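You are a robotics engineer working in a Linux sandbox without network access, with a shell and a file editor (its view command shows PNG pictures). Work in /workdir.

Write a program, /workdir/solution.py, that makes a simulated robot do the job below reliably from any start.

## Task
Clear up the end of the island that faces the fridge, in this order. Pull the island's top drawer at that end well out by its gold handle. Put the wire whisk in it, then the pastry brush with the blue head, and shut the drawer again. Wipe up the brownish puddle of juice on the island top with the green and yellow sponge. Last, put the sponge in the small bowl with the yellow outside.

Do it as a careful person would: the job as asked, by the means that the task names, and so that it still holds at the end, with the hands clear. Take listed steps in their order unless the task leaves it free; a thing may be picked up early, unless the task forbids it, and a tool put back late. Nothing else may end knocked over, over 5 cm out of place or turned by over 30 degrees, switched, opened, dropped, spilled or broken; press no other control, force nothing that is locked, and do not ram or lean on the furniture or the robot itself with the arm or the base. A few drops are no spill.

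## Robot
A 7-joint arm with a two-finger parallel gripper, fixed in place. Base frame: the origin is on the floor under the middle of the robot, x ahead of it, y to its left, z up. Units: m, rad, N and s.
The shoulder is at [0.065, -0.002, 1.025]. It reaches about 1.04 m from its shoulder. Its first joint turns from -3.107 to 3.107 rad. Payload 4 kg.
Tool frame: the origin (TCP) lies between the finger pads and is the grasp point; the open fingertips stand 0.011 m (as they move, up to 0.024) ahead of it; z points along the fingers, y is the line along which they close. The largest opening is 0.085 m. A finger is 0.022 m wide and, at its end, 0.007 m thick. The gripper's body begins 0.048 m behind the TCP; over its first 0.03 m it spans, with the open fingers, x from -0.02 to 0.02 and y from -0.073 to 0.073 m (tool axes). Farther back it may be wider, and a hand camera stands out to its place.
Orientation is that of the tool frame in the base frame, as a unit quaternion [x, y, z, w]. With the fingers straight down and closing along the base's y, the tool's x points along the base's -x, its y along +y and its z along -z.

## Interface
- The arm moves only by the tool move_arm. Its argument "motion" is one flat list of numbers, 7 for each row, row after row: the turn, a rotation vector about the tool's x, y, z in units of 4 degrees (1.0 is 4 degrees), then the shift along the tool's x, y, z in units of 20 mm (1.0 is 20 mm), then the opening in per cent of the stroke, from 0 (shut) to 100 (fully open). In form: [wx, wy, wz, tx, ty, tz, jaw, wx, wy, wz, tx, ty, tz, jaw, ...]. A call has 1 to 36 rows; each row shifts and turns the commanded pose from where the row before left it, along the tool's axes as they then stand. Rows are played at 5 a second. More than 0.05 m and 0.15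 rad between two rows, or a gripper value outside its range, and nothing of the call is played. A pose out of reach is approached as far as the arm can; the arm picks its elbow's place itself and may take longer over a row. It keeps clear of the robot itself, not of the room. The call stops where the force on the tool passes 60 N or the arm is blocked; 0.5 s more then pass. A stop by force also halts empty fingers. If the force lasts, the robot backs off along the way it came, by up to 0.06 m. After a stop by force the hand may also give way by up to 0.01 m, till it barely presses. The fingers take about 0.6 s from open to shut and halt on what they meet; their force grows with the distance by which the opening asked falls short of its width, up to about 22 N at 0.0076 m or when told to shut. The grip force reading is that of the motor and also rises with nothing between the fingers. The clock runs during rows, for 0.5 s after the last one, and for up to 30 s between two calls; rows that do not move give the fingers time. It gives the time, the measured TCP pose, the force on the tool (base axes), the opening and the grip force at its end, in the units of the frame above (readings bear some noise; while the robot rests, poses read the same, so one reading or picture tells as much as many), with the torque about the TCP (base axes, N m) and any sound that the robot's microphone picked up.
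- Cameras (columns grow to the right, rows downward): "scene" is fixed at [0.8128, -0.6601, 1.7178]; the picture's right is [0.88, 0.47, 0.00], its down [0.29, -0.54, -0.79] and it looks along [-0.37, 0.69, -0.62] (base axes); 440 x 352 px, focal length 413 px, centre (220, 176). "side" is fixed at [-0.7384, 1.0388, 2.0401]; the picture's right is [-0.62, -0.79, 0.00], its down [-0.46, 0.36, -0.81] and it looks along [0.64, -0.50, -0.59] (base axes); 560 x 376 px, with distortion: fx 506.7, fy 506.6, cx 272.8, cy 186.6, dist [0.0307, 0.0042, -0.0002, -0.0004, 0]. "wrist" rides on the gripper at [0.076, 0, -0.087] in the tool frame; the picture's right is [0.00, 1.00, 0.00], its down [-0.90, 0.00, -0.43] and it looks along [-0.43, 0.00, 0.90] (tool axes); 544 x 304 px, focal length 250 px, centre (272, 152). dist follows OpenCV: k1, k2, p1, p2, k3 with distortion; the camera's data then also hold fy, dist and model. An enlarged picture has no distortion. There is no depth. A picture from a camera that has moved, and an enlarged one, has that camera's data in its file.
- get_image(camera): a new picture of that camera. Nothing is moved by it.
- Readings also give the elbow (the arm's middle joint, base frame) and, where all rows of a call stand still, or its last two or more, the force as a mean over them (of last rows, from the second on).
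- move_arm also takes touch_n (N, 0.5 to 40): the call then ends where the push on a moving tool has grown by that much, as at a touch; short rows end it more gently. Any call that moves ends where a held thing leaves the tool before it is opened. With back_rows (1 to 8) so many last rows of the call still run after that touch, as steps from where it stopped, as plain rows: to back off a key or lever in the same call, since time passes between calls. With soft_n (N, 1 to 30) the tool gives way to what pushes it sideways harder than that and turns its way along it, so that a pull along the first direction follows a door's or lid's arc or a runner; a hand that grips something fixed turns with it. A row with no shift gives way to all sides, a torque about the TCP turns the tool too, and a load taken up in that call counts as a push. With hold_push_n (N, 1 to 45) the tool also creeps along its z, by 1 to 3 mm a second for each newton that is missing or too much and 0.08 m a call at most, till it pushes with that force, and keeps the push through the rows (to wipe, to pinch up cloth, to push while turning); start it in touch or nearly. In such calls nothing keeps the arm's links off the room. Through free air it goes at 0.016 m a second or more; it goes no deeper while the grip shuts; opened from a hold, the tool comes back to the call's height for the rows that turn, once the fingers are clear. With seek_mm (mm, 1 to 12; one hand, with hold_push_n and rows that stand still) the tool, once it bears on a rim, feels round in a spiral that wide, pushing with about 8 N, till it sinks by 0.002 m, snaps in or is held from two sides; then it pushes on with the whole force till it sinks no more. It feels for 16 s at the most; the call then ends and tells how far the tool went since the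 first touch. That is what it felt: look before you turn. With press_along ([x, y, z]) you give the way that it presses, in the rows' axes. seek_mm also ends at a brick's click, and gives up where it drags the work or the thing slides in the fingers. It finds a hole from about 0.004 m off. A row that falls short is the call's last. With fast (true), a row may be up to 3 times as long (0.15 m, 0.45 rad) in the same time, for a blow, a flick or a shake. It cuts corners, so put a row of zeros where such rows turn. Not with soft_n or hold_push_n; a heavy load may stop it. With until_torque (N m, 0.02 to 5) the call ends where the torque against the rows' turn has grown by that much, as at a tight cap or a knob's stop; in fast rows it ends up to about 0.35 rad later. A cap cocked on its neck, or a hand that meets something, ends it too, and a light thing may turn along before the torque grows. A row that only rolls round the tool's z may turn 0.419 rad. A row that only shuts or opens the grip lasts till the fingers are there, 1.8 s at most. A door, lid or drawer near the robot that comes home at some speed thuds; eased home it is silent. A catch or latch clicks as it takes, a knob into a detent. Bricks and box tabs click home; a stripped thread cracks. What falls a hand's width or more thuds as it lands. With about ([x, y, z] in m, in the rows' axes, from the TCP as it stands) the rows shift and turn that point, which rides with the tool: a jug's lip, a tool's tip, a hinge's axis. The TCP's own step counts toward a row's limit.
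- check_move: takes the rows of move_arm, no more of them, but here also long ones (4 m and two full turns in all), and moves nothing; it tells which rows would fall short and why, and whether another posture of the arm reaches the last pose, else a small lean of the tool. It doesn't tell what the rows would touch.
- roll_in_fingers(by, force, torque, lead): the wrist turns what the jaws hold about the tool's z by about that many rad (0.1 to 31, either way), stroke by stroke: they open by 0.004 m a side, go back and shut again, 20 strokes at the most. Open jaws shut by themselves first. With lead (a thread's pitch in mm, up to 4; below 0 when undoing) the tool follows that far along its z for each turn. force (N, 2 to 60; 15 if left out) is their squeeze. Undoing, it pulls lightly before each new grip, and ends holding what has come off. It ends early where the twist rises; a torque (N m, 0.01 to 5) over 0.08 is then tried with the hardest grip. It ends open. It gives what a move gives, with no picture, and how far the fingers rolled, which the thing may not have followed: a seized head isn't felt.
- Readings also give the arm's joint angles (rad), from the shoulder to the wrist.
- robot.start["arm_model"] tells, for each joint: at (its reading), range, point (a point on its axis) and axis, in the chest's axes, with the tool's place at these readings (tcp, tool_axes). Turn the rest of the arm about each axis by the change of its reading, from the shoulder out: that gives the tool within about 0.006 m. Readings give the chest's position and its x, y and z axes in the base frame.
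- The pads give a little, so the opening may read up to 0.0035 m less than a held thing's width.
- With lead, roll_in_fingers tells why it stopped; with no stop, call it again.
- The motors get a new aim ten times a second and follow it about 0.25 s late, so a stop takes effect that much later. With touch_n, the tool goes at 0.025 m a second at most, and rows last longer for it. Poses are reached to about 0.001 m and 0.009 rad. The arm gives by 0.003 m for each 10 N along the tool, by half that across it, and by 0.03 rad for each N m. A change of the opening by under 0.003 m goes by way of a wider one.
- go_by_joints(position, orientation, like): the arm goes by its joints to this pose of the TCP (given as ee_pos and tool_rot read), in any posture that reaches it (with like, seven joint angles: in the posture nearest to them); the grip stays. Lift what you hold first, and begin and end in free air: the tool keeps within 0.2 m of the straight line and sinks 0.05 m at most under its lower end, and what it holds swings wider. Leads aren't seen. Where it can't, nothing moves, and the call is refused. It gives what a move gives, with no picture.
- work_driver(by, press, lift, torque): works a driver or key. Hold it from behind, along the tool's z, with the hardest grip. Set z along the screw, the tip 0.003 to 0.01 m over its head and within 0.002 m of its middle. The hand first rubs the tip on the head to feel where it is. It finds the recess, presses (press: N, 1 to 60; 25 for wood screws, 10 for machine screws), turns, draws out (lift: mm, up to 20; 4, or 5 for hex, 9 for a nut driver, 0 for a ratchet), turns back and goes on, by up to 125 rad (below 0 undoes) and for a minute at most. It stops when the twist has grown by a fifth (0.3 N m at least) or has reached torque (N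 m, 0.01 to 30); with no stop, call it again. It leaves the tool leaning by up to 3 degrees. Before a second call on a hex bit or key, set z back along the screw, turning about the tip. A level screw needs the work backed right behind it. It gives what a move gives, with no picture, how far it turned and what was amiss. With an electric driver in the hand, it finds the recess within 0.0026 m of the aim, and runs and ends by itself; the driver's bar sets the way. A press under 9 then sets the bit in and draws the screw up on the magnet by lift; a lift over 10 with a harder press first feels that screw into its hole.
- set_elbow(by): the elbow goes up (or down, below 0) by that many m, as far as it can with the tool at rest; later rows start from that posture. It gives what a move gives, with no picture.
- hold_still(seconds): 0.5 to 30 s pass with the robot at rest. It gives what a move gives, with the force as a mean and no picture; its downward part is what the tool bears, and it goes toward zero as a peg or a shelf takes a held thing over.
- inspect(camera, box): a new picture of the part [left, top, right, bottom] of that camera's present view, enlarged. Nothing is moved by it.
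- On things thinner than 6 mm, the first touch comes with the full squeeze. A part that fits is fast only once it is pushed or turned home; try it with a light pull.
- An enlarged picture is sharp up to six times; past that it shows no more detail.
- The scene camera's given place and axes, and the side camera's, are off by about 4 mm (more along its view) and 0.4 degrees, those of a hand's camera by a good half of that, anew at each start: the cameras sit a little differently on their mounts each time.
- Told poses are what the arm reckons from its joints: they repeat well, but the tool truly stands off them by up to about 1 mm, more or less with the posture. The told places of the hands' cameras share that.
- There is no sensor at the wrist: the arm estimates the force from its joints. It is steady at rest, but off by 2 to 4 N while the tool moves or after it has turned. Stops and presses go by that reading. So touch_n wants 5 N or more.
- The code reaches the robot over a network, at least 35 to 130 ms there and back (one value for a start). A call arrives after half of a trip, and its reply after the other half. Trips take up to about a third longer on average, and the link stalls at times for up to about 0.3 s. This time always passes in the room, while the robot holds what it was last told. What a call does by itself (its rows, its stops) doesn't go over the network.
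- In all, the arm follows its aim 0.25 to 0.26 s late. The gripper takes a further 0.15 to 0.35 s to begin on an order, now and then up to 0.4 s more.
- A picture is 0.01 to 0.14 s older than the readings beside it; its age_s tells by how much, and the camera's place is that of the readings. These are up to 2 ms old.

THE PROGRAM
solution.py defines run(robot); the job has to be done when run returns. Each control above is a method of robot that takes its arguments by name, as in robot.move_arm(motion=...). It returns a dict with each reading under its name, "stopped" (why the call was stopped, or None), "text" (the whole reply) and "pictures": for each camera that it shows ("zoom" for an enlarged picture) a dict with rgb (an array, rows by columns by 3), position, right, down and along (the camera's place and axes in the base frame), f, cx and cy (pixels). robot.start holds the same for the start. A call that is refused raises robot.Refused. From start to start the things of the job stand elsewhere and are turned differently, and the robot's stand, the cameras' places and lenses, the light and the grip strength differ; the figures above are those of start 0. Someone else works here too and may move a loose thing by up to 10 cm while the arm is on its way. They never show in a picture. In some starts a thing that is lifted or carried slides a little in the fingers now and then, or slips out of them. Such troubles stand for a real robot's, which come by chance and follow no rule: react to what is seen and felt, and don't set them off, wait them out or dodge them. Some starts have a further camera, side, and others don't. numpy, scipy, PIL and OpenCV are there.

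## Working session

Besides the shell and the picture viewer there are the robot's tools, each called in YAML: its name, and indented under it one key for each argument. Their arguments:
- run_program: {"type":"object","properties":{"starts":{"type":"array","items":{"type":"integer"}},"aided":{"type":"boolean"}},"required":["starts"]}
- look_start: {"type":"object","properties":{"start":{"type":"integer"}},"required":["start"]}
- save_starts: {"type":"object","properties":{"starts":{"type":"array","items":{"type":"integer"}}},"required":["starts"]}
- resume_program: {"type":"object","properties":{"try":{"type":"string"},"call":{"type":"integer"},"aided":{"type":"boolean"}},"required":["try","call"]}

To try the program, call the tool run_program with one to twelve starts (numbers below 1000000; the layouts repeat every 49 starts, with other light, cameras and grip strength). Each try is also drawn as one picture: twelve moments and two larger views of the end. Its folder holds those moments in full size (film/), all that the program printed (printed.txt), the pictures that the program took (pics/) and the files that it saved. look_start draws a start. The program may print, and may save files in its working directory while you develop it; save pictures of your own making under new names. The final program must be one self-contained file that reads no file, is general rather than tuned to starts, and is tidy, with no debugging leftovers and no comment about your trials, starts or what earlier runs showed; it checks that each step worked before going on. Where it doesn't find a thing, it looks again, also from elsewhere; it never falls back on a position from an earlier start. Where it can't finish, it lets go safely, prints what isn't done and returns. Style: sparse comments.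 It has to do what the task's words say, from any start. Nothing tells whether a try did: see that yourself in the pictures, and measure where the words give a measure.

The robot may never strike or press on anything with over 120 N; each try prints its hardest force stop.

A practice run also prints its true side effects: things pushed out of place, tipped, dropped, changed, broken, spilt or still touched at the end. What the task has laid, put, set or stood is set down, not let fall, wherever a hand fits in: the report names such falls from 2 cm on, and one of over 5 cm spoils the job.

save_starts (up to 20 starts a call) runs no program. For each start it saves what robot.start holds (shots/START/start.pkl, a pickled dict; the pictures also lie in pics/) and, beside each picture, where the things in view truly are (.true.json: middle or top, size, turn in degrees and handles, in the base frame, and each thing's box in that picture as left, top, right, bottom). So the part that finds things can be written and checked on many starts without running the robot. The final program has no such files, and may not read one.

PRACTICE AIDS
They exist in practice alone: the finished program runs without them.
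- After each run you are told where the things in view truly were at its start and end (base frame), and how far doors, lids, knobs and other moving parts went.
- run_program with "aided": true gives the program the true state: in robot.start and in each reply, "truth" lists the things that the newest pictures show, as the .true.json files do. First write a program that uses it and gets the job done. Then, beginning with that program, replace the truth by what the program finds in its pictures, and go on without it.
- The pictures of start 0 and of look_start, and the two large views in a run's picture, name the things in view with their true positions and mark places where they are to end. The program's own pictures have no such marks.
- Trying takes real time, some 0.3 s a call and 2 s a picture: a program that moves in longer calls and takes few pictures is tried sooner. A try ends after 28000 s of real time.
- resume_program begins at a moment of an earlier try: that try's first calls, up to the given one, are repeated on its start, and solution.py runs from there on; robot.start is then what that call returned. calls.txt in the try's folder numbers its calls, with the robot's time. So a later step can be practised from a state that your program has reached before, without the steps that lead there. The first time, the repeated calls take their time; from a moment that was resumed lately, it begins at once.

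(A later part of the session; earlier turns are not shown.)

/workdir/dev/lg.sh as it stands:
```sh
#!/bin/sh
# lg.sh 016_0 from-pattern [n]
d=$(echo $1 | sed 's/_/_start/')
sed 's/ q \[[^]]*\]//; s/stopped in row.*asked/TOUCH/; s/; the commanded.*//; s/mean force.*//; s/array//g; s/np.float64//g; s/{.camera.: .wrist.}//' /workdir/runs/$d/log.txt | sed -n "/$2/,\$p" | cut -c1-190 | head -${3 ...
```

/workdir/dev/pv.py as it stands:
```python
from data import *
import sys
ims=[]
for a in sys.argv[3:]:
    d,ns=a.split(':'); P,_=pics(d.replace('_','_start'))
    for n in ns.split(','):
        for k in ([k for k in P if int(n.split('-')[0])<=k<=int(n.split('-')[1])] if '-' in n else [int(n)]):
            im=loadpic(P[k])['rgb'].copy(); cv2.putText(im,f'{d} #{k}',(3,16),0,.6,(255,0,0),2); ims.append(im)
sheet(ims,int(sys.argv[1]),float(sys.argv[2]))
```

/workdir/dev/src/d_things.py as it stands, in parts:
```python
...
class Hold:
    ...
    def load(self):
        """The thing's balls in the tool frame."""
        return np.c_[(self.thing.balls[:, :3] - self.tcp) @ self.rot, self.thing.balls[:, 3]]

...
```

```bash
cd /workdir/dev; ./lg.sh 033_264 '== survey' 30 | cut -c1-150;  ./lg.sh 033_215 '== whisk' 900 | sed '/== shut/,$d' | grep -E "locate|!!|MOVED|touch_n|refind \(|==|in drawer" | cut -c1-150; python3 - <<'E'
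import pickle,glob,numpy as np
z=[]
for f in sorted(glob.glob('/workdir/runs/0[23][0-9]_*/meta.pkl')):
    m=pickle.load(open(f,'rb'))
    if m['extra'] and m['extra'].get('island'): z.append((f.split('/')[3],round(m['extra']['island'][0][2],4)))
print(len(z),[a for a in z if abs(a[1]-.91)>.0015]); print(np.percentile([a[1] for a in z],[5,25,50,75,95]))
E
```

```text
== survey
   > rank (19, 0.98) 0.1s
#1 2.4 move 8  [0.3843, 0.3977, 1.1397] F [-2.9, -2.6, -0.7] w 0.0851 0.1  
#2 4.1 go_b 0  [0.3849, 0.3969, 1.14] F [-4.2, -2.0, 0.6] w 0.0851 0.0 dq 0.02 
#3 7.1 move 12  [0.1837, 0.6043, 1.1971] F [-5.8, -3.3, 2.1] w 0.0851 0.1  
#4 9.1 go_b 0  [0.1842, 0.6044, 1.1965] F [-7.7, -3.9, 1.3] w 0.0851 0.1 dq 0.00 
#5 get_image 
   > rank (27, 0.42) 0.1s
#6 11.3 move 7  [0.2557, 0.4803, 1.2191] F [-5.3, -2.0, 2.1] w 0.0851 0.0  
#7 12.7 move 4  [0.274, 0.3682, 1.2127] F [-6.3, -2.9, 2.8] w 0.0851 0.1  
#8 get_image 
   > rank (20, 0.5) 0.1s
#9 15.1 move 8  [0.1788, 0.4733, 1.2127] F [-3.3, -3.6, 2.6] w 0.0851 0.0  
#10 get_image 
   > rank (0, []) 0.0s
   > rank (19, 0.23) 0.1s
#11 20.4 move 4  [0.2278, 0.5542, 1.1813] F [-4.7, -3.9, 1.3] w 0.0851 0.0  
#12 22.0 go_b 0  [0.228, 0.5539, 1.1817] F [-4.2, -3.3, 1.7] w 0.0851 0.1 dq 0.00 
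#13 23.4 move 4  [0.3011, 0.6143, 1.2033] F [-6.1, -3.8, 2.2] w 0.0851 0.0  
#14 25.1 go_b 0  [0.3015, 0.6137, 1.2032] F [-6.7, -3.8, 0.7] w 0.0851 0.1 dq 0.01 
#15 get_image 
== open
   > rank (7, 0.4) 0.1s
#16 36.0 move 9  [0.4349, 0.4488, 1.0628] F [-4.4, -2.5, 1.2] w 0.0851 0.1  
#17 37.8 go_b 0  [0.4348, 0.4494, 1.0624] F [-4.9, -3.1, 1.3] w 0.0851 0.0 dq 0.02 
#18 39.9 move 8  [0.5537, 0.2531, 1.0192] F [-4.3, -0.9, 5.0] w 0.0851 0.0  
#19 41.5 go_b 0  [0.5534, 0.253, 1.0197] F [-5.2, -0.7, 4.3] w 0.0851 0.1 dq 0.02 
#20 43.7 move 8  [0.4595, 0.1665, 0.9159] F [-2.0, -2.1, 4.2] w 0.0851 0.1  
#21 44.7 go_b 0  [0.4595, 0.166, 0.9159] F [-2.3, -2.2, 3.7] w 0.0851 0.0 dq 0.04 
#22 get_image 
== whisk
   > locate (([0.121 , 0.6972, 0.9091]), ([-0.0054,  1.    , -0.    ]), 2.79) 1.7s
   > refind (([0.1201, 0.6972, 0.9091]), ([-0.0316,  0.9995,  0.    ]), 0.63) 0.1s
#50 114.4 move 9 {'touch_n': 8} [0.1208, 0.6612, 0.935] F [0.1, 0.3, 1.4] w 0.0463 0.0  
   MOVED 51 whisk [0.116 0.77  0.937] by [-4.  0.  0.] in tool [97. -1. 50.] 91.0
   MOVED 52 whisk [0.116 0.77  1.021] by [ 0.  0. 84.] in tool [97. -1. 51.] 91.0
   MOVED 53 whisk [0.451 0.396 0.937] by [ 335. -374.  -84.] in tool [  47. -113.  120.] 2.0
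   !! Trouble the whisk slipped out
   > in drawer whisk None
   > in drawer whisk None
   > in drawer whisk None
   > in drawer whisk None
   > locate (([0.3786, 0.389 , 0.9091]), ([0.9997, 0.0256, 0.    ]), 2.66) 2.8s
   > refind (([0.3787, 0.3885, 0.9091]), ([0.9988, 0.0492, 0.    ]), 0.69) 0.1s
#77 174.3 move 8 {'touch_n': 8} [0.3393, 0.3863, 0.9343] F [-0.3, -1.0, -0.6] w 0.0463 0.1  
   MOVED 79 whisk [0.451 0.395 0.965] by [ 0.  0. 28.] in tool [84. -2. 74.] 2.0
   MOVED 80 whisk [0.466 0.284 0.97 ] by [  15. -111.    5.] in tool [85. -1. 73.] -1.0
   MOVED 81 whisk [0.385 0.391 0.839] by [ -81.  107. -131.] in tool [86. -2. 73.] 72.0
#81 186.8 move 36 {'touch_n': 7} [0.3544, 0.2883, 0.8745] F [1.3, -1.2, 0.1] w 0.0203 38.9  
   MOVED 82 whisk [0.361 0.407 0.79 ] by [-24.  16. -49.] in tool [87. -0. 72.] 86.0
#82 191.0 move 20 {'touch_n': 7} [0.3543, 0.2968, 0.8142] F [-0.1, 0.2, -1.6] w 0.0203 39.4  TOUCH
   MOVED 83 whisk [0.359 0.4   0.769] by [ -2.  -7. -21.] in tool [71. -1. 88.] 85.0
   > in drawer whisk None
   > refind (([0.3546, 0.3283, 0.7421]), ([0.1057, 0.9944, 0.    ]), 0.46) 0.1s
== brush
   > locate (([0.2113, 0.5276, 0.9091]), ([-0.3674, -0.9301,  0.    ]), 0.78) 0.4s
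   !! NoWay the arm finds no way there
   > locate (([0.211 , 0.5275, 0.9091]), ([-0.3815, -0.9244,  0.    ]), 0.83) 0.4s
   > locate (([0.2131, 0.528 , 0.9091]), ([-0.3484, -0.9374,  0.    ]), 0.7) 0.4s
#102 232.5 move 9 {'touch_n': 8} [0.203, 0.4993, 0.9513] F [0.7, -0.3, -0.1] w 0.046 0.1  
   > locate (([0.2105, 0.5282, 0.9091]), ([-0.3871, -0.9221,  0.    ]), 0.77) 0.4s
#111 244.5 move 8 {'touch_n': 8} [0.1986, 0.4991, 0.9523] F [-0.7, -0.1, -0.2] w 0.0463 0.0  
   > locate (([0.2136, 0.5281, 0.9091]), ([-0.3337, -0.9427,  0.    ]), 0.68) 0.4s
#121 257.5 move 9 {'touch_n': 8} [0.2033, 0.4993, 0.9526] F [0.7, 0.4, 0.0] w 0.0463 0.0  
   > locate (([0.2126, 0.5274, 0.9091]), ([-0.3531, -0.9356,  0.    ]), 0.74) 0.5s
#132 274.5 move 9 {'touch_n': 8} [0.2022, 0.4997, 0.9512] F [-0.6, -1.2, -0.1] w 0.0463 0.1  
   !! Trouble the brush could not be gripped
   > locate (([0.212 , 0.5274, 0.9091]), ([-0.3569, -0.9341,  0.    ]), 0.78) 0.5s
   !! NoWay the arm finds no way there
   > locate (([0.1284, 0.4011, 0.9091]), ([0.6353, 0.7723, 0.    ]), 0.96) 1.7s
   > refind (([0.1304, 0.3993, 0.9091]), ([0.6698, 0.7426, 0.    ]), 0.79) 0.1s
#156 319.5 move 8 {'touch_n': 8} [0.1309, 0.3985, 0.9351] F [0.8, 0.0, -0.6] w 0.0463 0.0  
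   MOVED 158 pastry brush [0.128 0.401 0.922] by [-4. -1.  6.] in tool [ 0.  1. 43.] 51.0
   MOVED 159 pastry brush [0.128 0.402 0.916] by [ 0.  1. -6.] in tool [ 1.  1. 48.] 51.0
#160 325.1 move 7 {'touch_n': 6} [0.1301, 0.4019, 0.9427] F [1.0, -0.7, 2.8] w 0.0 31.6  TOUCH
   > locate (([0.1281, 0.4013, 0.9091]), ([0.6512, 0.7589, 0.    ]), 1.24) 1.0s
   !! NoWay the arm finds no way there
   > locate (([0.1257, 0.4043, 0.9091]), ([0.5916, 0.8062, 0.    ]), 1.09) 0.8s
   > refind (([0.1275, 0.4029, 0.9091]), ([0.6216, 0.7833, 0.    ]), 0.57) 0.1s
#181 367.5 move 9 {'touch_n': 8} [0.1281, 0.4028, 0.9345] F [0.5, 0.3, 0.4] w 0.0463 0.0  
   MOVED 183 pastry brush [0.125 0.405 0.946] by [-2.  2. 30.] in tool [-0. -1. 19.] 54.0
   MOVED 184 pastry brush [0.145 0.427 0.946] by [20. 22.  0.] in tool [-1. -1. 19.] 24.0
   MOVED 185 pastry brush [0.146 0.426 0.916] by [  1.  -1. -30.] in tool [-1. -1. 18.] 24.0
#185 374.4 move 7 {'touch_n': 6} [0.147, 0.4254, 0.9344] F [0.8, -0.3, 0.9] w 0.0208 39.0  TOUCH
   > locate (([0.1419, 0.4269, 0.9091]), ([0.8932, 0.4496, 0.    ]), 1.1) 0.4s
   > refind (([0.1431, 0.4241, 0.9091]), ([0.9151, 0.4033, 0.    ]), 0.74) 0.1s
#193 397.7 move 8 {'touch_n': 8} [0.0746, 0.3939, 0.9359] F [1.3, -0.8, -0.9] w 0.0455 0.2  
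   MOVED 195 pastry brush [0.146 0.426 0.945] by [ 0.  0. 29.] in tool [-60.   1.  54.] 24.0
   MOVED 196 pastry brush [0.343 0.283 0.947] by [ 197. -143.    2.] in tool [-60.   0.  55.] 0.0
   MOVED 197 pastry brush [0.276 0.358 0.821] by [ -67.   75. -126.] in tool [-60.   0.  55.] 75.0
#197 411.7 move 36 {'touch_n': 7} [0.2637, 0.2908, 0.8653] F [-1.2, 0.8, -1.7] w 0.0177 38.4  
   MOVED 198 pastry brush [0.279 0.368 0.767] by [  3.  10. -54.] in tool [-64.   1.  45.] 74.0
#198 415.8 move 17 {'touch_n': 7} [0.264, 0.2964, 0.7963] F [-0.3, 0.7, -0.3] w 0.0177 38.2  TOUCH
   MOVED 199 pastry brush [0.277 0.366 0.748] by [ -2.  -2. -19.] in tool [-58.  -3.  63.] 73.0
   > in drawer brush None
   > refind (([0.2751, 0.3617, 0.7421]), ([0.2851, 0.9585, 0.    ]), 0.57) 0.1s
96 [('021_start109', np.float64(0.9081)), ('033_start264', np.float64(0.906))]
[0.909    0.9096   0.9098   0.9099   0.910325]
```

```bash
cd /workdir/dev; cat src/c_find.py; ./lg.sh 033_215 '== brush' 12;  python3 pv.py 3 0.9 033_215:0-20 033_215:48-50 033_215:64-76 033_215:90-101
```

```text
# ---------------------------------------------------------------- finding the things

USUAL_TOP = 0.9
SPONGE_SIZE = np.array([0.09, 0.06, 0.032])
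BOWL_RADIUS, BOWL_HEIGHT = 0.075, 0.068


@dataclass
class Sighting:
    """Where a thing lies on a surface; a utensil's axis points from its handle to its head."""
    place: np.ndarray
    axis: np.ndarray
    score: float = 1.0


class Map(Colours):
    """A view laid flat on a level plane above a surface."""

    def __init__(self, view, surface, height, step, centre=None, half=0.42):
        centre = surface.point(0.36, 0.34) if centre is None else centre
        self.surface = surface
        self.grid = Grid(at_height(centre, surface.top + height), half, step, surface.u)
        self.rgb, self.seen = view.sample(self.grid.points)
        self.on_top = self.seen & surface.holds(self.grid.points)
        super().__init__(self.rgb, self.on_top)

    def juice(self):
        return (blur(self.red, 0.7) > 0.1) & (blur(self.yellow, 0.7) > 0.09) & self.on_top & ~self.bright_yellow

    def glare(self):
        return morph(blur(self.greyness() * (self.light > 0), 3) > 0.9, cv2.MORPH_DILATE, 15)

    def strip(self, image, pose, xs, ys):
        """The image along a strip at pose (column, row, angle); xs and ys in metres."""
        x, y = np.meshgrid(np.divide(xs, self.grid.step), np.divide(ys, self.grid.step))
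        c, s = np.cos(pose[2]), np.sin(pose[2])
        return ndimage.map_coordinates(image, [pose[1] + s * x + c * y, pose[0] + c * x - s * y], order=1)

    def sighting(self, pose, score):
        axis = np.cos(pose[2]) * self.grid.across + np.sin(pose[2]) * self.grid.along
        return Sighting(at_height(self.grid.place(*pose[:2]), self.surface.top), axis, score)


def guess_work_place(view, shoulder):
    """Where the colours of sponge, brush and bowl gather within reach, at a worktop's usual height."""
    colours, spots = Colours(blur(view.rgb, 0.7)), []
    for name, least, most in (("green", 0.0015, 0.012), ("blue", 0.0002, 0.004), ("bright_yellow", 0.0003, 0.015)):
        for blob in blobs(morph(getattr(colours, name), cv2.MORPH_CLOSE, 3), 6)[:40]:
            pixel = np.array(ndimage.center_of_mass(blob)[::-1])
            place, right, below = view.onto(pixel + [[0, 0], [1, 0], [0, 1]], USUAL_TOP + 0.02)
            area = blob.sum() * np.linalg.norm(np.cross(right - place, below - place))
            if least < area < most and 0.24 < np.linalg.norm(level(place - shoulder)) < 1.1:
                spots.append((name, place))
    groups = []
    for name, place in sorted(spots, key=lambda spot: np.linalg.norm(spot[1] - shoulder)):
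        nearest_last = sorted(spots, key=lambda spot: -np.linalg.norm(spot[1] - place))
        if name == "green":
            groups.append({n: p for n, p in nearest_last if np.linalg.norm(p - place) < 0.55})
    group = max(groups, key=len, default={})
    if len(group) < 2:
        return None
    return at_height((group["green"] + group.get("blue", group["green"])) / 2, USUAL_TOP)


def climb(score, pose):
    simplex = np.array(pose, float) + np.r_[np.zeros((1, 3)), np.diag([1.5, 1.5, 0.05])]
    result = optimize.minimize(lambda x: -score(x), pose, method="Nelder-Mead",
                               options={"initial_simplex": simplex, "xatol": 0.002, "maxfev": 200})
    return result.x, -result.fun


def whisk_along(flat, steel, light, pose):
    """Slide a whisk along this line; gives its score there, how well handle and wires show, and its pose."""
    step = flat.grid.step
    xs, shifts = np.arange(-0.2, 0.26, step), np.arange(-0.066, 0.0661, step)
    left, middle, right = (flat.strip(steel, pose, xs, ys).mean(0)
                           for ys in ([-0.015, -0.012], np.linspace(-0.008, 0.008, 7), [0.012, 0.015]))
    rod = middle - np.minimum(left, right)
    patch = flat.strip(light, pose, xs, np.arange(-0.021, 0.0211, step))
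    across, along = (np.nan_to_num(np.abs(ndimage.convolve(patch, kernel))).mean(0)
                     for kernel in (np.outer([1, -2, 1], [0.2] * 5), np.outer([0.2] * 5, [1, -2, 1])))

    def mean(profile, start, end):
        window = (xs > shifts[:, None] + start) & (xs < shifts[:, None] + end)
        return window @ profile / window.sum(1)

    def lines(start, end):
        return mean(across - along, start, end) / (mean(across + along, start, end) + 0.02)

    handle, wires = mean(middle - np.maximum(left, right), -0.058, 0.058), lines(0.075, 0.19)
    butt = mean(rod, -0.058, -0.04) - mean(rod, -0.082, -0.064) - np.maximum(lines(-0.12, -0.075), 0)
    score = mean(rod, -0.058, 0.058) + wires + butt / 2
    k = score.argmax()
    return score[k], handle[k], wires[k], pose + shifts[k] / step * np.array([np.cos(pose[2]), np.sin(pose[2]), 0])


def find_whisk(view, surface):
    """Its handle is a steel rod; the wires tell its way round. The place is the handle's middle."""
    flat = Map(view, surface, 0.014, 0.0015)
    steel = blur(flat.steeliness() * flat.seen, 0.6)
    light = np.where(flat.seen & surface.holds(flat.grid.points, 0.015), flat.light, np.nan)
    coarse = blur(steel, 1)[::2, ::2]
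    x, y = np.meshgrid(*[np.arange(-22, 23) * 0.003] * 2)
    angles, rods = np.radians(np.arange(0, 180, 6)), []
    for angle in angles:
        along, across = x * np.cos(angle) + y * np.sin(angle), y * np.cos(angle) - x * np.sin(angle)
        band = ((np.abs(along) < 0.055) & (np.abs(across) < 0.007)).astype(np.float32)
        middle = cv2.filter2D(coarse, -1, band / band.sum())
        aside = np.round([7 * np.cos(angle), -7 * np.sin(angle)]).astype(int)
        rods.append(middle - np.maximum(np.roll(middle, aside, (0, 1)), np.roll(middle, -aside, (0, 1))))
    fit = np.max(rods, 0) * np.isfinite(light[::2, ::2])
    length = np.linspace(-0.054, 0.054, 37)

    def rod(pose):
        return (flat.strip(steel, pose, length, np.linspace(-0.008, 0.008, 7)).mean()
                - flat.strip(steel, pose, length, [-0.015, -0.012, 0.012, 0.015]).mean())

    found = []
    for _ in range(4):
        row, column = np.unravel_index(fit.argmax(), fit.shape)
        if fit[row, column] < 0.25:
            break
        line, _ = climb(rod, [2 * column, 2 * row, angles[np.argmax([r[row, column] for r in rods])]])
        score, handle, wires, pose = max((whisk_along(flat, steel, light, line + [0, 0, half]) for half in (0, np.pi)),
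                                         key=lambda match: match[0])
        in_sight = flat.strip(flat.seen.astype(float), pose, np.linspace(-0.085, 0.13, 40), [-0.01, 0.01]).min()
        sight = flat.sighting(pose, score + handle + wires)
        if handle > 0.2 and wires > 0.22 and sight.score > 1.7 and in_sight > 0.9 and surface.holds(sight.place, 0.015):
            found.append(sight)
        cv2.circle(fit, (int(column), int(row)), 14, 0, -1)
    return max(found, key=lambda s: s.score, default=None)


def find_brush(view, surface):
    """The blue head with the wooden handle that leads away from it. The place is the brush's middle."""
    flat = Map(view, surface, 0.008, 0.0015)
    length, found = np.linspace(-0.095, 0.035, 40), []
    for head in blobs(morph(flat.blue & flat.seen, cv2.MORPH_CLOSE, 5), 350)[:4]:
        shape = blur(np.where(head, 1, np.where(flat.on_top, flat.woodenness(), 0.3)), 0.8)
        blueness = blur(head, 1.5)

        def handle(pose):
            return (flat.strip(shape, pose, length, np.linspace(-0.008, 0.008, 5)).mean()
                    - flat.strip(shape, pose, length, [-0.016, -0.013, 0.013, 0.016]).mean())

        def whole(pose):
            return handle(pose) + flat.strip(blueness, pose, np.linspace(0.047, 0.103, 15), [-0.017, 0, 0.017]).mean()

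        row, column = ndimage.center_of_mass(head)
        back = 0.075 / flat.grid.step
        pose, score = climb(whole, max(([column - back * np.cos(a), row - back * np.sin(a), a]
                                        for a in np.radians(np.arange(0, 360, 3))), key=whole))
        if head.sum() < 1600 and handle(pose) > 0.25 and surface.holds(flat.grid.place(*pose[:2]), -0.01):
            found.append(flat.sighting(pose, score))
    return max(found, key=lambda s: s.score, default=None)


def find_sponge(view, surface):
    """Its green face, or else its outline where it lies with the yellow face up."""
    flat = Map(view, surface, SPONGE_SIZE[2], 0.0015)
    near_top = flat.seen & surface.holds(flat.grid.points, -0.04)
    for worth, mask in ((1.0, flat.green), (0.5, flat.sponginess())):
        for blob in blobs(morph(morph(mask & near_top, cv2.MORPH_CLOSE, 5), cv2.MORPH_OPEN, 5), 1200):
            (column, row), size, degrees = cv2.minAreaRect(cv2.findNonZero(blob.astype(np.uint8)))
            off = np.abs(np.sort(size)[::-1] * flat.grid.step - SPONGE_SIZE[:2]).max()
            if off < 0.014 / worth and blob.sum() > 0.8 * size[0] * size[1]:
                return flat.sighting([column, row, np.radians(degrees + 90 * (size[0] < size[1]))], worth - 10 * off)
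    return None


def yellow_outside(views, place):
    """The share of yellow round a bowl's rim at this place, in the view that shows most of it."""
    grid = Grid(place + UP * BOWL_HEIGHT, 0.2, 0.002)
    ring = np.abs(np.hypot(grid.x, grid.y) - BOWL_RADIUS) < 0.016
    samples = (view.sample(grid.points) for view in views)
    return max((Colours(rgb, seen).bright_yellow & seen)[ring].mean() for rgb, seen in samples)


def rim_share(view, place):
    """The share of a bowl's rim at this place that shows as pale within a yellower edge, and the share in sight."""
    spokes = Rotation.from_rotvec(np.outer(np.radians(np.arange(360)), UP)).apply([1, 0, 0])
    radii = BOWL_RADIUS + np.arange(-0.013, 0.0051, 0.001)
    rgb, seen = view.sample(place + BOWL_HEIGHT * UP + spokes[:, None] * radii[:, None])
    _, red, yellow = (tone.reshape(60, 6, -1).mean(1) for tone in tones(rgb))
    seen = seen.reshape(60, -1).all(1) & (red.min(1) > -0.15)
    inside, edge = yellow[:, :7], yellow[:, 9:].max(1)
    return (seen & (edge > inside.mean(1) + 0.04 + 2 * np.ptp(inside, axis=1))).mean(), seen.mean()


def find_rims(view, surface, centre=None, half=0.42, least=0.3):
    """White discs of the small bowl's size; the score is the share of the rim that shows."""
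    flat = Map(view, surface, BOWL_HEIGHT, 0.002, centre, half)
    grey = np.where(flat.seen & ~morph(flat.green, cv2.MORPH_DILATE, 5), flat.greyness(), np.nan)
    slopes = np.nan_to_num(np.gradient(blur(grey, 0.7))).astype(np.float32)
    offsets = np.mgrid[-42:43, -42:43] * 0.002
    ring = np.exp(-((np.hypot(*offsets) - BOWL_RADIUS + 0.003) / 0.003) ** 2)
    fit = surface.holds(flat.grid.points) * sum(cv2.filter2D(slope, -1, -ring * offset)
                                                for slope, offset in zip(slopes, offsets))
    for _ in range(4):
        row, column = np.unravel_index(fit.argmax(), fit.shape)
        rim = flat.sighting([column, row, 0], 0)
        rim.score, in_sight = rim_share(view, rim.place)
        if rim.score > max(least, 0.6 * in_sight):
            yield rim
        cv2.circle(fit, (int(column), int(row)), 25, 0, -1)


def find_puddle(view, surface):
    """Points of the largest broad patch of brown that has stone in sight all round it."""
    flat = Map(view, surface, 0.001, 0.002)
    inland = flat.seen & surface.holds(flat.grid.points, 0.006)
    for blob in blobs(morph(flat.juice(), cv2.MORPH_OPEN, 5), 300):
        with_glints = ndimage.binary_fill_holes(morph(blob, cv2.MORPH_CLOSE, 15))
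        whole = inland[morph(blob, cv2.MORPH_DILATE, 5)].all()
        if whole and ndimage.distance_transform_edt(with_glints).max() > 9 and np.median(flat.red[blob]) < 0.35:
            return flat.grid.points[with_glints]
    return None


def bare_spots(view, surface, near):
    """Places by the front edge where nothing lies, the barest and nearest first."""
    flat = Map(view, surface, 0.0, 0.002)
    odd = morph((np.abs(blur(flat.red, 1)) > 0.07) | (np.abs(blur(flat.yellow, 1)) > 0.1), cv2.MORPH_OPEN, 7)
    room = ndimage.distance_transform_edt(flat.on_top & ~odd) * flat.grid.step
    worth = 1 + np.minimum(room, 0.07) - 0.2 * np.linalg.norm(flat.grid.points - near, axis=-1)
    worth *= (room > 0.035) & (surface.local(flat.grid.points)[..., 1] < 0.2)
    while worth.any():
        row, column = np.unravel_index(worth.argmax(), worth.shape)
        yield flat.grid.place(column, row)
        cv2.circle(worth, (int(column), int(row)), 30, 0, -1)


def find_bar(view, island, out):
    """The topmost level gold bar nearest to the island's end, as seen against an upright plane so far out."""
    grid = Grid(island.point(0.45, -out, -0.17), (0.42, 0.125), 0.001, island.u, -UP)
    rgb, seen = view.sample(grid.points)
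    gold = morph((blur(Colours(rgb, seen).yellow, 0.8) > 0.11) & seen, cv2.MORPH_CLOSE, 5)
    bars = []
    for blob in blobs(cv2.morphologyEx(gold.astype(np.uint8), cv2.MORPH_OPEN, np.ones((1, 61), np.uint8)), 500):
        rows, columns = np.nonzero(blob)
        whole = seen[morph(blob, cv2.MORPH_DILATE, 5)].all()
        if whole and 100 < np.ptp(columns) < 220 and 9 < len(rows) / np.ptp(columns) < 35:
            bars.append(grid.place((columns.min() + columns.max()) / 2, rows.mean()))
    return min(bars, key=lambda p: island.local(p) @ [1, 0, -1], default=None)


def cross_rays(origins, points):
    """Where lines of sight meet, and how far the worst of them passes by."""
    across = [np.eye(3) - np.outer(unit(p - o), unit(p - o)) for o, p in zip(origins, points)]
    meet = np.linalg.solve(sum(across), sum(a @ o for a, o in zip(across, origins)))
    return meet, max(np.linalg.norm(a @ (meet - o)) for a, o in zip(across, origins))
== brush
   > rank (28, 0.36) 0.1s
#90 209.9 move 11  [0.1959, 0.4837, 1.162] F [0.2, -0.3, -0.1] w 0.0853 0.0  
#91 211.4 go_b 0  [0.1959, 0.4833, 1.1616] F [-1.4, 0.1, -0.1] w 0.0853 0.1 dq 0.03 
#92 get_image 
   > follow_bowl False 0.0s
   > locate (([0.2113, 0.5276, 0.9091]), ([-0.3674, -0.9301,  0.    ]), 0.78) 0.4s
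   > resting ((0.934), (-0.25)) 0.0s
   > rank (26, 0.52) 0.1s
   > rank (0, []) 0.0s
   !! NoWay the arm finds no way there
   > rank (29, 0.16) 0.1s
```

View /workdir/dev/v.png

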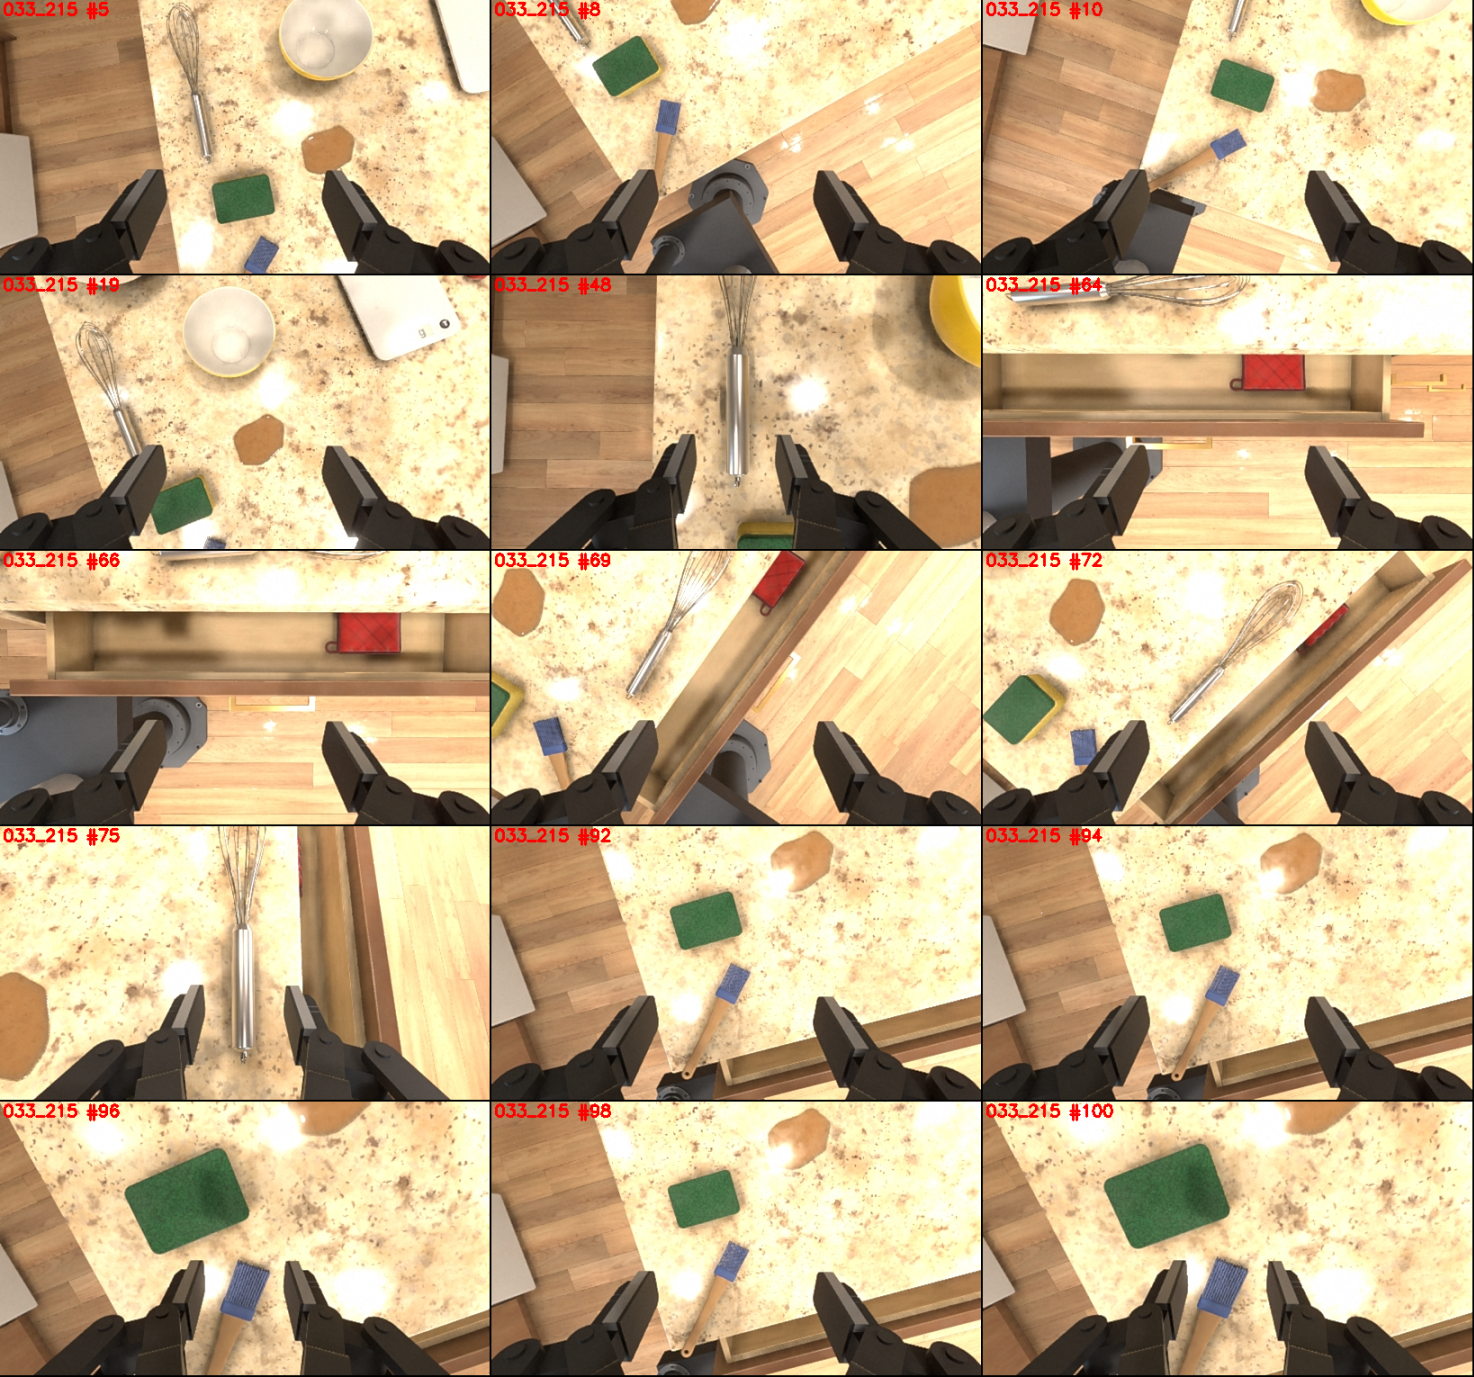

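```bash
cd /workdir/dev; cat src/b_view.py
```

```text
# ---------------------------------------------------------------- pictures

class Grid:
    """A raster of points on a plane."""

    def __init__(self, centre, half, step, across=(1.0, 0.0, 0.0), along=None):
        self.centre, self.step = np.array(centre, float), step
        self.across = np.array(across, float)
        self.along = np.cross(UP, across) if along is None else along
        self.half = np.round(np.broadcast_to(half, 2) / step).astype(int)
        self.x, self.y = np.meshgrid(*[np.arange(-n, n + 1) * step for n in self.half])
        self.points = self.centre + self.x[..., None] * self.across + self.y[..., None] * self.along

    def place(self, column, row):
        return self.centre + self.step * ((column - self.half[0]) * self.across + (row - self.half[1]) * self.along)


class View:
    """A picture with its camera."""

    def __init__(self, picture):
        self.rgb = np.ascontiguousarray(picture["rgb"])
        self.position = np.array(picture["position"], float)
        self.axes = np.array([picture["right"], picture["down"], picture["along"]], float)
        self.focal = np.array([picture["f"], picture.get("fy", picture["f"])])
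        self.middle = np.array([picture["cx"], picture["cy"]]) - 0.5
        self.barrel = picture["dist"][0] if "dist" in picture else 0.0
        self.open = np.ones(self.rgb.shape[:2], np.uint8)

    def project(self, points):
        local = (points - self.position) @ self.axes.T
        flat = np.clip(local[..., :2] / np.maximum(local[..., 2:], 1e-4), -20, 20)
        return flat * (1 + self.barrel * np.minimum((flat ** 2).sum(-1, keepdims=True), 2)) * self.focal + self.middle

    def rays(self, pixels):
        flat = (np.asarray(pixels, float) - self.middle) / self.focal
        return flat / (1 + self.barrel * (flat ** 2).sum(-1, keepdims=True)) @ self.axes[:2] + self.axes[2]

    def onto(self, pixels, z):
        rays = self.rays(pixels)
        return self.position + rays * (z - self.position[2]) / np.minimum(rays[..., 2:], -1e-3)

    def mounted(self, offset):
        """This view with its camera shifted and turned along its own axes."""
        other = copy.copy(self)
        other.position = self.position + offset[:3] @ self.axes
        other.axes = Rotation.from_rotvec(offset[3:]).as_matrix() @ self.axes
        return other

    def outline(self, points):
        return cv2.fillConvexPoly(np.zeros_like(self.open), cv2.convexHull(self.project(points).astype(np.int32)), 1)

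    def hide(self, balls):
        corners = CORNERS[:, None] @ balls.axes.T
        self.open = self.open & ~self.outline((balls.centres + (balls.radii[:, None] + 0.002) * corners).reshape(-1, 3))

    def hide_fingers(self, p, rot, width):
        balls = hand_balls(width)
        for side in (1, -1):
            self.hide(Balls(balls[(balls[:, 2] > -0.098) & (side * balls[:, 1] > 0)], p, rot))
        return self

    def sample(self, points, image=None):
        """The picture's values at a raster of points, and which of these are in sight."""
        at = self.project(points).astype(np.float32)
        image = (self.rgb if image is None else image).astype(np.float32)
        return (cv2.remap(image, at, None, cv2.INTER_LINEAR, borderMode=cv2.BORDER_REPLICATE),
                cv2.remap(self.open, at, None, cv2.INTER_NEAREST) > 0)


def blur(image, sigma):
    return cv2.GaussianBlur(np.asarray(image, np.float32), (0, 0), sigma)


def tones(rgb):
    """Logarithms of brightness, of red over green and of green over blue."""
    r, g, b = np.moveaxis(np.log(np.asarray(rgb, np.float32) + 8), -1, 0)
    return g, r - g, g - b


def blobs(mask, least):
    labels, count = ndimage.label(mask, np.ones((3, 3)))
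    sizes = np.bincount(labels.ravel(), minlength=count + 1)[1:]
    return [labels == k + 1 for k in np.argsort(-sizes) if sizes[k] >= least]


def morph(mask, operation, size):
    kernel = cv2.getStructuringElement(cv2.MORPH_ELLIPSE, (size, size))
    return cv2.morphologyEx(mask.astype(np.uint8), operation, kernel) > 0


class Colours:
    """A picture's tones, measured against those of its ground."""

    def __init__(self, rgb, ground=True):
        own = tones(rgb)
        ground = ground & (own[1] > -0.2)
        self.ground = [np.median(tone[ground]) if ground.any() else 0 for tone in own]
        self.light, self.red, self.yellow = (tone - usual for tone, usual in zip(own, self.ground))
        self.green = (self.red < -0.24) & (self.yellow > -0.12)
        self.blue = (blur(self.yellow, 0.8) < -0.3) & (self.red < -0.04) & (self.light > -1.5)
        self.bright_yellow = (self.yellow > 0.45) & (np.abs(self.red - 0.04) < 0.2) & (self.light > -1.1)
        self.plain = ~morph(self.blue | self.green, cv2.MORPH_DILATE, 5)

    def greyness(self):
        return np.clip((-self.yellow - 0.02) / np.clip(0.55 * self.ground[2], 0.05, 0.2), 0, 1) * self.plain

    def steeliness(self):
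        """Steel is grey where it shines and dark where it does not."""
        dark = np.clip((-self.light - 0.3) / 0.3, 0, 1) * (self.plain & (self.red < 0.08))
        return np.minimum(self.greyness() + dark / 2, 1)

    def woodenness(self):
        return np.clip(self.red / 0.13, 0, 1.5)

    def sponginess(self):
        return self.green | ((self.yellow > 0.22) & (self.red < 0.04) & ~self.bright_yellow)


# ---------------------------------------------------------------- the island

def agreement(views, grid):
    """Per point, how alike the views' fine patterns are, summed over their pairs, and the number of pairs."""
    details = []
    for view in views:
        grey, seen = view.sample(grid.points, blur(view.rgb.mean(2), 0.8))
        detail = blur(grey, 0.7) - blur(grey, 2.5)
        details.append((detail / np.sqrt(blur(detail ** 2, 3) + 1.5), seen, view.position))
    total, pairs = np.zeros(grid.x.shape), np.zeros(grid.x.shape)
    for (a, seen_a, eye_a), (b, seen_b, eye_b) in itertools.combinations(details, 2):
        if np.linalg.norm(eye_a - eye_b) > 0.08:
            total += a * b * (seen_a & seen_b)
            pairs += seen_a & seen_b
    return total, pairs


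def top_height(views, centre):
    """The height at which the stone's pattern is the same in all views."""
    best = centre[2]
    for span, step in ((0.12, 0.006), (0.006, 0.001)):
        heights = best + np.arange(-span, span + step / 2, step)
        best = max(heights, key=lambda z: agreement(views, Grid(at_height(centre, z), 0.25, 0.003))[0].sum())
    return best


def mount_offset(views, centre):
    """How the hand camera sits on its mount, from specks of the stone seen in several views."""
    grid, matches = Grid(centre, 0.3, 0.0015), []
    for pair in itertools.combinations(views, 2):
        total, pairs = agreement(pair, Grid(centre, 0.3, 0.003))
        stone = ndimage.binary_erosion((pairs > 0) & (blur(total, 5) > 0.1), iterations=4).astype(np.uint8)
        greys = [view.sample(grid.points)[0].mean(2) for view in pair]
        a, b = (np.clip(128 + 400 * (blur(g, 1) / (blur(g, 7) + 1) - 1), 0, 255).astype(np.uint8) for g in greys)
        specks = cv2.goodFeaturesToTrack(a, 200, 0.01, 10, mask=cv2.resize(stone, a.shape[::-1]))
        if specks is not None:
            found, good, _ = cv2.calcOpticalFlowPyrLK(a, b, specks, None, winSize=(17, 17), maxLevel=1)
            good = good.ravel() > 0
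            matches.append([(view, view.project(grid.place(at[good, :, 0], at[good, :, 1])))
                            for view, at in zip(pair, (specks, found))])
    play = np.array([0.0025] * 3 + [0.004] * 3)

    def misfit(x):
        gaps = [np.subtract(*[view.mounted(x * play).onto(pixels, centre[2])[:, :2] for view, pixels in match])
                for match in matches]
        return np.concatenate([0.2 * x] + [gap.ravel() / 0.004 for gap in gaps])

    x = optimize.least_squares(misfit, np.zeros(6), loss="soft_l1", f_scale=0.1).x
    return x * play if np.abs(x).max() < 4 else np.zeros(6)


def rough_corner(views, centre, stand):
    """The right-angled corner, turned to the robot, that best holds the stone: its place and the front's direction."""
    grid = Grid(centre, 0.55, 0.003)
    total, pairs = agreement(views, grid)
    vote = blur((total - 0.25 * pairs) / np.maximum(pairs, 1), 1.5)[::2, ::2]
    points, best = grid.points[::2, ::2].reshape(-1, 3) - centre, (0, None, None)
    bins = np.arange(-0.8, 0.8, 0.005)
    for degrees in range(-70, 71):
        u = turn(UP, degrees - 45) @ unit(level(centre - stand))
        v = np.cross(UP, u)
        votes = np.histogram2d(points @ u, points @ v, [bins, bins], weights=vote.ravel())[0]
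        held = votes[::-1, ::-1].cumsum(0).cumsum(1)[::-1, ::-1]
        i, j = np.unravel_index(held.argmax(), held.shape)
        if held[i, j] > best[0]:
            best = held[i, j], centre + u * (bins[i] + 0.012) + v * (bins[j] + 0.012), u
    return best[1:] if best[0] > 300 else None


def sharpest_line(views, start, along, length, play, inward):
    """The straight edge next to a level line: a point on it, its direction and its strength."""
    grid = Grid(start + along * length / 2, (length / 2, play + 0.004), 0.001, along, inward)
    steps, seen_by = np.zeros(grid.x.shape), np.zeros(grid.x.shape)
    for view in views:
        rgb, seen = view.sample(grid.points)
        seen = ndimage.binary_erosion(seen, iterations=3, border_value=1)
        light, red, yellow = (np.gradient(cv2.GaussianBlur(t, (0, 0), 8, sigmaY=1), axis=0) for t in tones(rgb))
        weight = seen * (1.0 if (view.position - start) @ inward > 0 else 0.15)
        steps += weight * np.sqrt(np.sqrt(light ** 2 + 9 * red ** 2 + 2 * yellow ** 2))
        seen_by += weight
    steps -= seen_by * steps.sum() / max(seen_by.sum(), 1)
    columns = np.arange(0, steps.shape[1], 4)
    ends = np.array(list(itertools.product(np.arange(4, steps.shape[0] - 4, 0.5), repeat=2)))
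    rows = ends[:, :1] + (ends[:, 1:] - ends[:, :1]) * columns / columns[-1]
    score = ndimage.map_coordinates(steps, [rows, np.broadcast_to(columns, rows.shape)], order=1).mean(1)
    a, b = grid.place(0, ends[score.argmax(), 0]), grid.place(columns[-1], ends[score.argmax(), 1])
    return a, unit(b - a), score.max()


@dataclass
class Island:
    """The top's corner; u runs along the side with the drawers, v from that side into the island."""
    corner: np.ndarray
    u: np.ndarray
    size: tuple = (3.0, 1.0)

    def __post_init__(self):
        self.v = np.cross(UP, self.u)
        self.axes = np.c_[self.u, self.v, UP]
        self.top = self.corner[2]

    def point(self, u, v, z=0.0):
        return self.corner + self.axes @ [u, v, z]

    def local(self, points):
        return (points - self.corner) @ self.axes

    def holds(self, points, margin=0.0):
        at = self.local(points)[..., :2]
        return ((at > margin) & (at < np.subtract(self.size, margin))).all(-1)

    def box(self, low, high):
        return Box(low, high, self.corner, self.axes)


def fit_edges(views, corner, u):
    """The island whose two edges run next to this guess, or None."""
    on_front, u, front = sharpest_line(views, corner, u, 0.55, 0.07, np.cross(UP, u))
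    on_end, v, end = sharpest_line(views, corner, np.cross(UP, u), 0.4, 0.05, u)
    if min(front, end) < 0.12 or abs(u @ v) > 0.04:
        return None
    return Island(on_front + u * ((on_end + 0.15 * v - on_front) @ u), u)
```

```bash
cd /workdir/dev; cat data.py pv.py; ls ../runs/033_start215/pics | head -40; ls t2*.py t3*.py; grep -l find_brush t*.py
```

```text
from common import *
import glob,os,time
exec(''.join(open(f).read() for f in sorted(glob.glob('/workdir/dev/src/[a-y]_*.py'))))
def mkview(path,width=0.085):
    p=loadpic(path); v=View(p)
    Rc=np.c_[-p['down'],p['right'],p['along']]; R=Rc@turn([0,1,0],CAMERA_TILT)
    return v.hide_fingers(p['position']-R@CAMERA_AT,R,width)
def runs(pat='00[89]_*'):
    for d in sorted(glob.glob('/workdir/runs/'+pat)):
        if not os.path.exists(d+'/meta.pkl'): continue
        m=pickle.load(open(d+'/meta.pkl','rb')); fs=sorted(glob.glob(d+'/pics/*_wrist.png'))[1:]
        V={t[0]:mkview(f) for t,f in zip(m['pics'],fs)}
        T=m['truth']; dr=T['left top drawer']; h=np.array(dr['handles'][0]); v=-unit(dr['axis']); u=np.cross(v,UP)
        yield d.split('start')[1],V,T,h,u,v
def sheet(ims,nc,k=1):
    ims=[np.clip(i,0,255).astype(np.uint8) for i in ims]; ims=[np.dstack([i]*3) if i.ndim==2 else i for i in ims]
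    h=max(i.shape[0] for i in ims)+2; w=max(i.shape[1] for i in ims)+2; nr=(len(ims)+nc-1)//nc
    M=np.zeros((nr*h,nc*w,3),np.uint8)
    for j,im in enumerate(ims): M[j//nc*h:j//nc*h+im.shape[0],j%nc*w:j%nc*w+im.shape[1]]=im
    cv2.imwrite('/workdir/dev/v.png',cv2.resize(M[:,:,::-1],None,fx=k,fy=k,interpolation=cv2.INTER_AREA if k<1 else cv2.INTER_NEAREST))
def err(s,t,off=0.):
    if s is None: return '   --    '
    if 'yaw' in t: a=turn(UP,t['yaw'])@[1,0,0]; per=360
    else: c=np.array(t['corners']); a=unit(level(max([c[1]-c[0],c[2]-c[1]],key=np.linalg.norm))); per=180
    d=s.place-(np.array(t['centre'])+a*off); an=(np.degrees(np.arctan2(np.cross(a,s.axis)[2],a@s.axis))+per/2)%per-per/2
    return f"{d@a*1e3:3.0f}{d@np.cross(UP,a)*1e3:3.0f}"+('   ' if 'bowl' in t['name'] else f"{an:4.0f}")+f"({s.score:.2f})"
def cal():
    for (n,V,T,h,u,v),(m,c,uu) in zip(runs(),pickle.load(open('/workdir/dev/cal.pkl','rb'))):
        yield n,{k:x.mounted(m) for k,x in V.items()},T,Island(c,uu)
def pics(d):
    d='/workdir/runs/'+d; m=pickle.load(open(d+'/meta.pkl','rb')); fs=sorted(glob.glob(d+'/pics/*_wrist.png'))[1:]
    return {t[1]:f for t,f in zip([t for t in m['pics'] if t[2]=='wrist'],fs)},m
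def allviews(pat='01[3-9]_*'):
    """(run, call, tag, view, island, truth) of every wrist picture"""
    for d in sorted(glob.glob('/workdir/runs/'+pat)):
        if not os.path.exists(d+'/meta.pkl'): continue
        n=os.path.basename(d); P,m=pics(n); e=m.get('extra')
        if not e or not e['island']: continue
        isl=Island(*e['island']); T={}
        for tag,k,c,pos,tr in m['pics'][::-1]:
            for t in tr or []: T[t['name']]=t
        for tag,k,c,pos,tr in m['pics']:
            for t in tr or []: T[t['name']]=t
            if c=='wrist': yield n.replace('start',''),k,tag,(lambda f=P[k],w=0.085: mkview(f,w).mounted(e['mount'])),isl,{**m['truth'],**T,'_now':[t['name'] for t in tr or []]}
def saved():
    for r,k,tag,vd,ii,T in pickle.load(open('/tmp/views.pkl','rb')):
        v=View.__new__(View); v.__dict__=vd; yield r,k,tag,v,Island(*ii),T
def close(kind,name):
    for w,tag,r,k,vd,ii,t in pickle.load(open('/tmp/close.pkl','rb')):
        if (w,tag)==(kind,name):
            v=View.__new__(View); v.__dict__=vd; yield r,k,v,Island(*ii),t
from data import *
import sys
ims=[]
for a in sys.argv[3:]:
    d,ns=a.split(':'); P,_=pics(d.replace('_','_start'))
    for n in ns.split(','):
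        for k in ([k for k in P if int(n.split('-')[0])<=k<=int(n.split('-')[1])] if '-' in n else [int(n)]):
            im=loadpic(P[k])['rgb'].copy(); cv2.putText(im,f'{d} #{k}',(3,16),0,.6,(255,0,0),2); ims.append(im)
sheet(ims,int(sys.argv[1]),float(sys.argv[2]))
000_scene.json
000_scene.png
000_side.json
000_side.png
000_wrist.json
000_wrist.png
006_wrist.json
006_wrist.png
010_wrist.json
010_wrist.png
012_wrist.json
012_wrist.png
024_wrist.json
024_wrist.png
033_wrist.json
033_wrist.png
037_wrist.json
037_wrist.png
054_wrist.json
054_wrist.png
058_wrist.json
058_wrist.png
062_wrist.json
062_wrist.png
072_wrist.json
072_wrist.png
078_wrist.json
078_wrist.png
082_wrist.json
082_wrist.png
084_wrist.json
084_wrist.png
088_wrist.json
088_wrist.png
091_wrist.json
091_wrist.png
095_wrist.json
095_wrist.png
112_wrist.json
112_wrist.png
t2.py
t20.py
t21.py
t22.py
t23.py
t24.py
t25.py
t26.py
t27.py
t28.py
t29.py
t3.py
t30.py
t31.py
t32.py
t33.py
t34.py
t35.py
t36.py
t37.py
t38.py
t39.py
t11.py
t19.py
t27.py
t32.py
t33.py
t7.py
```

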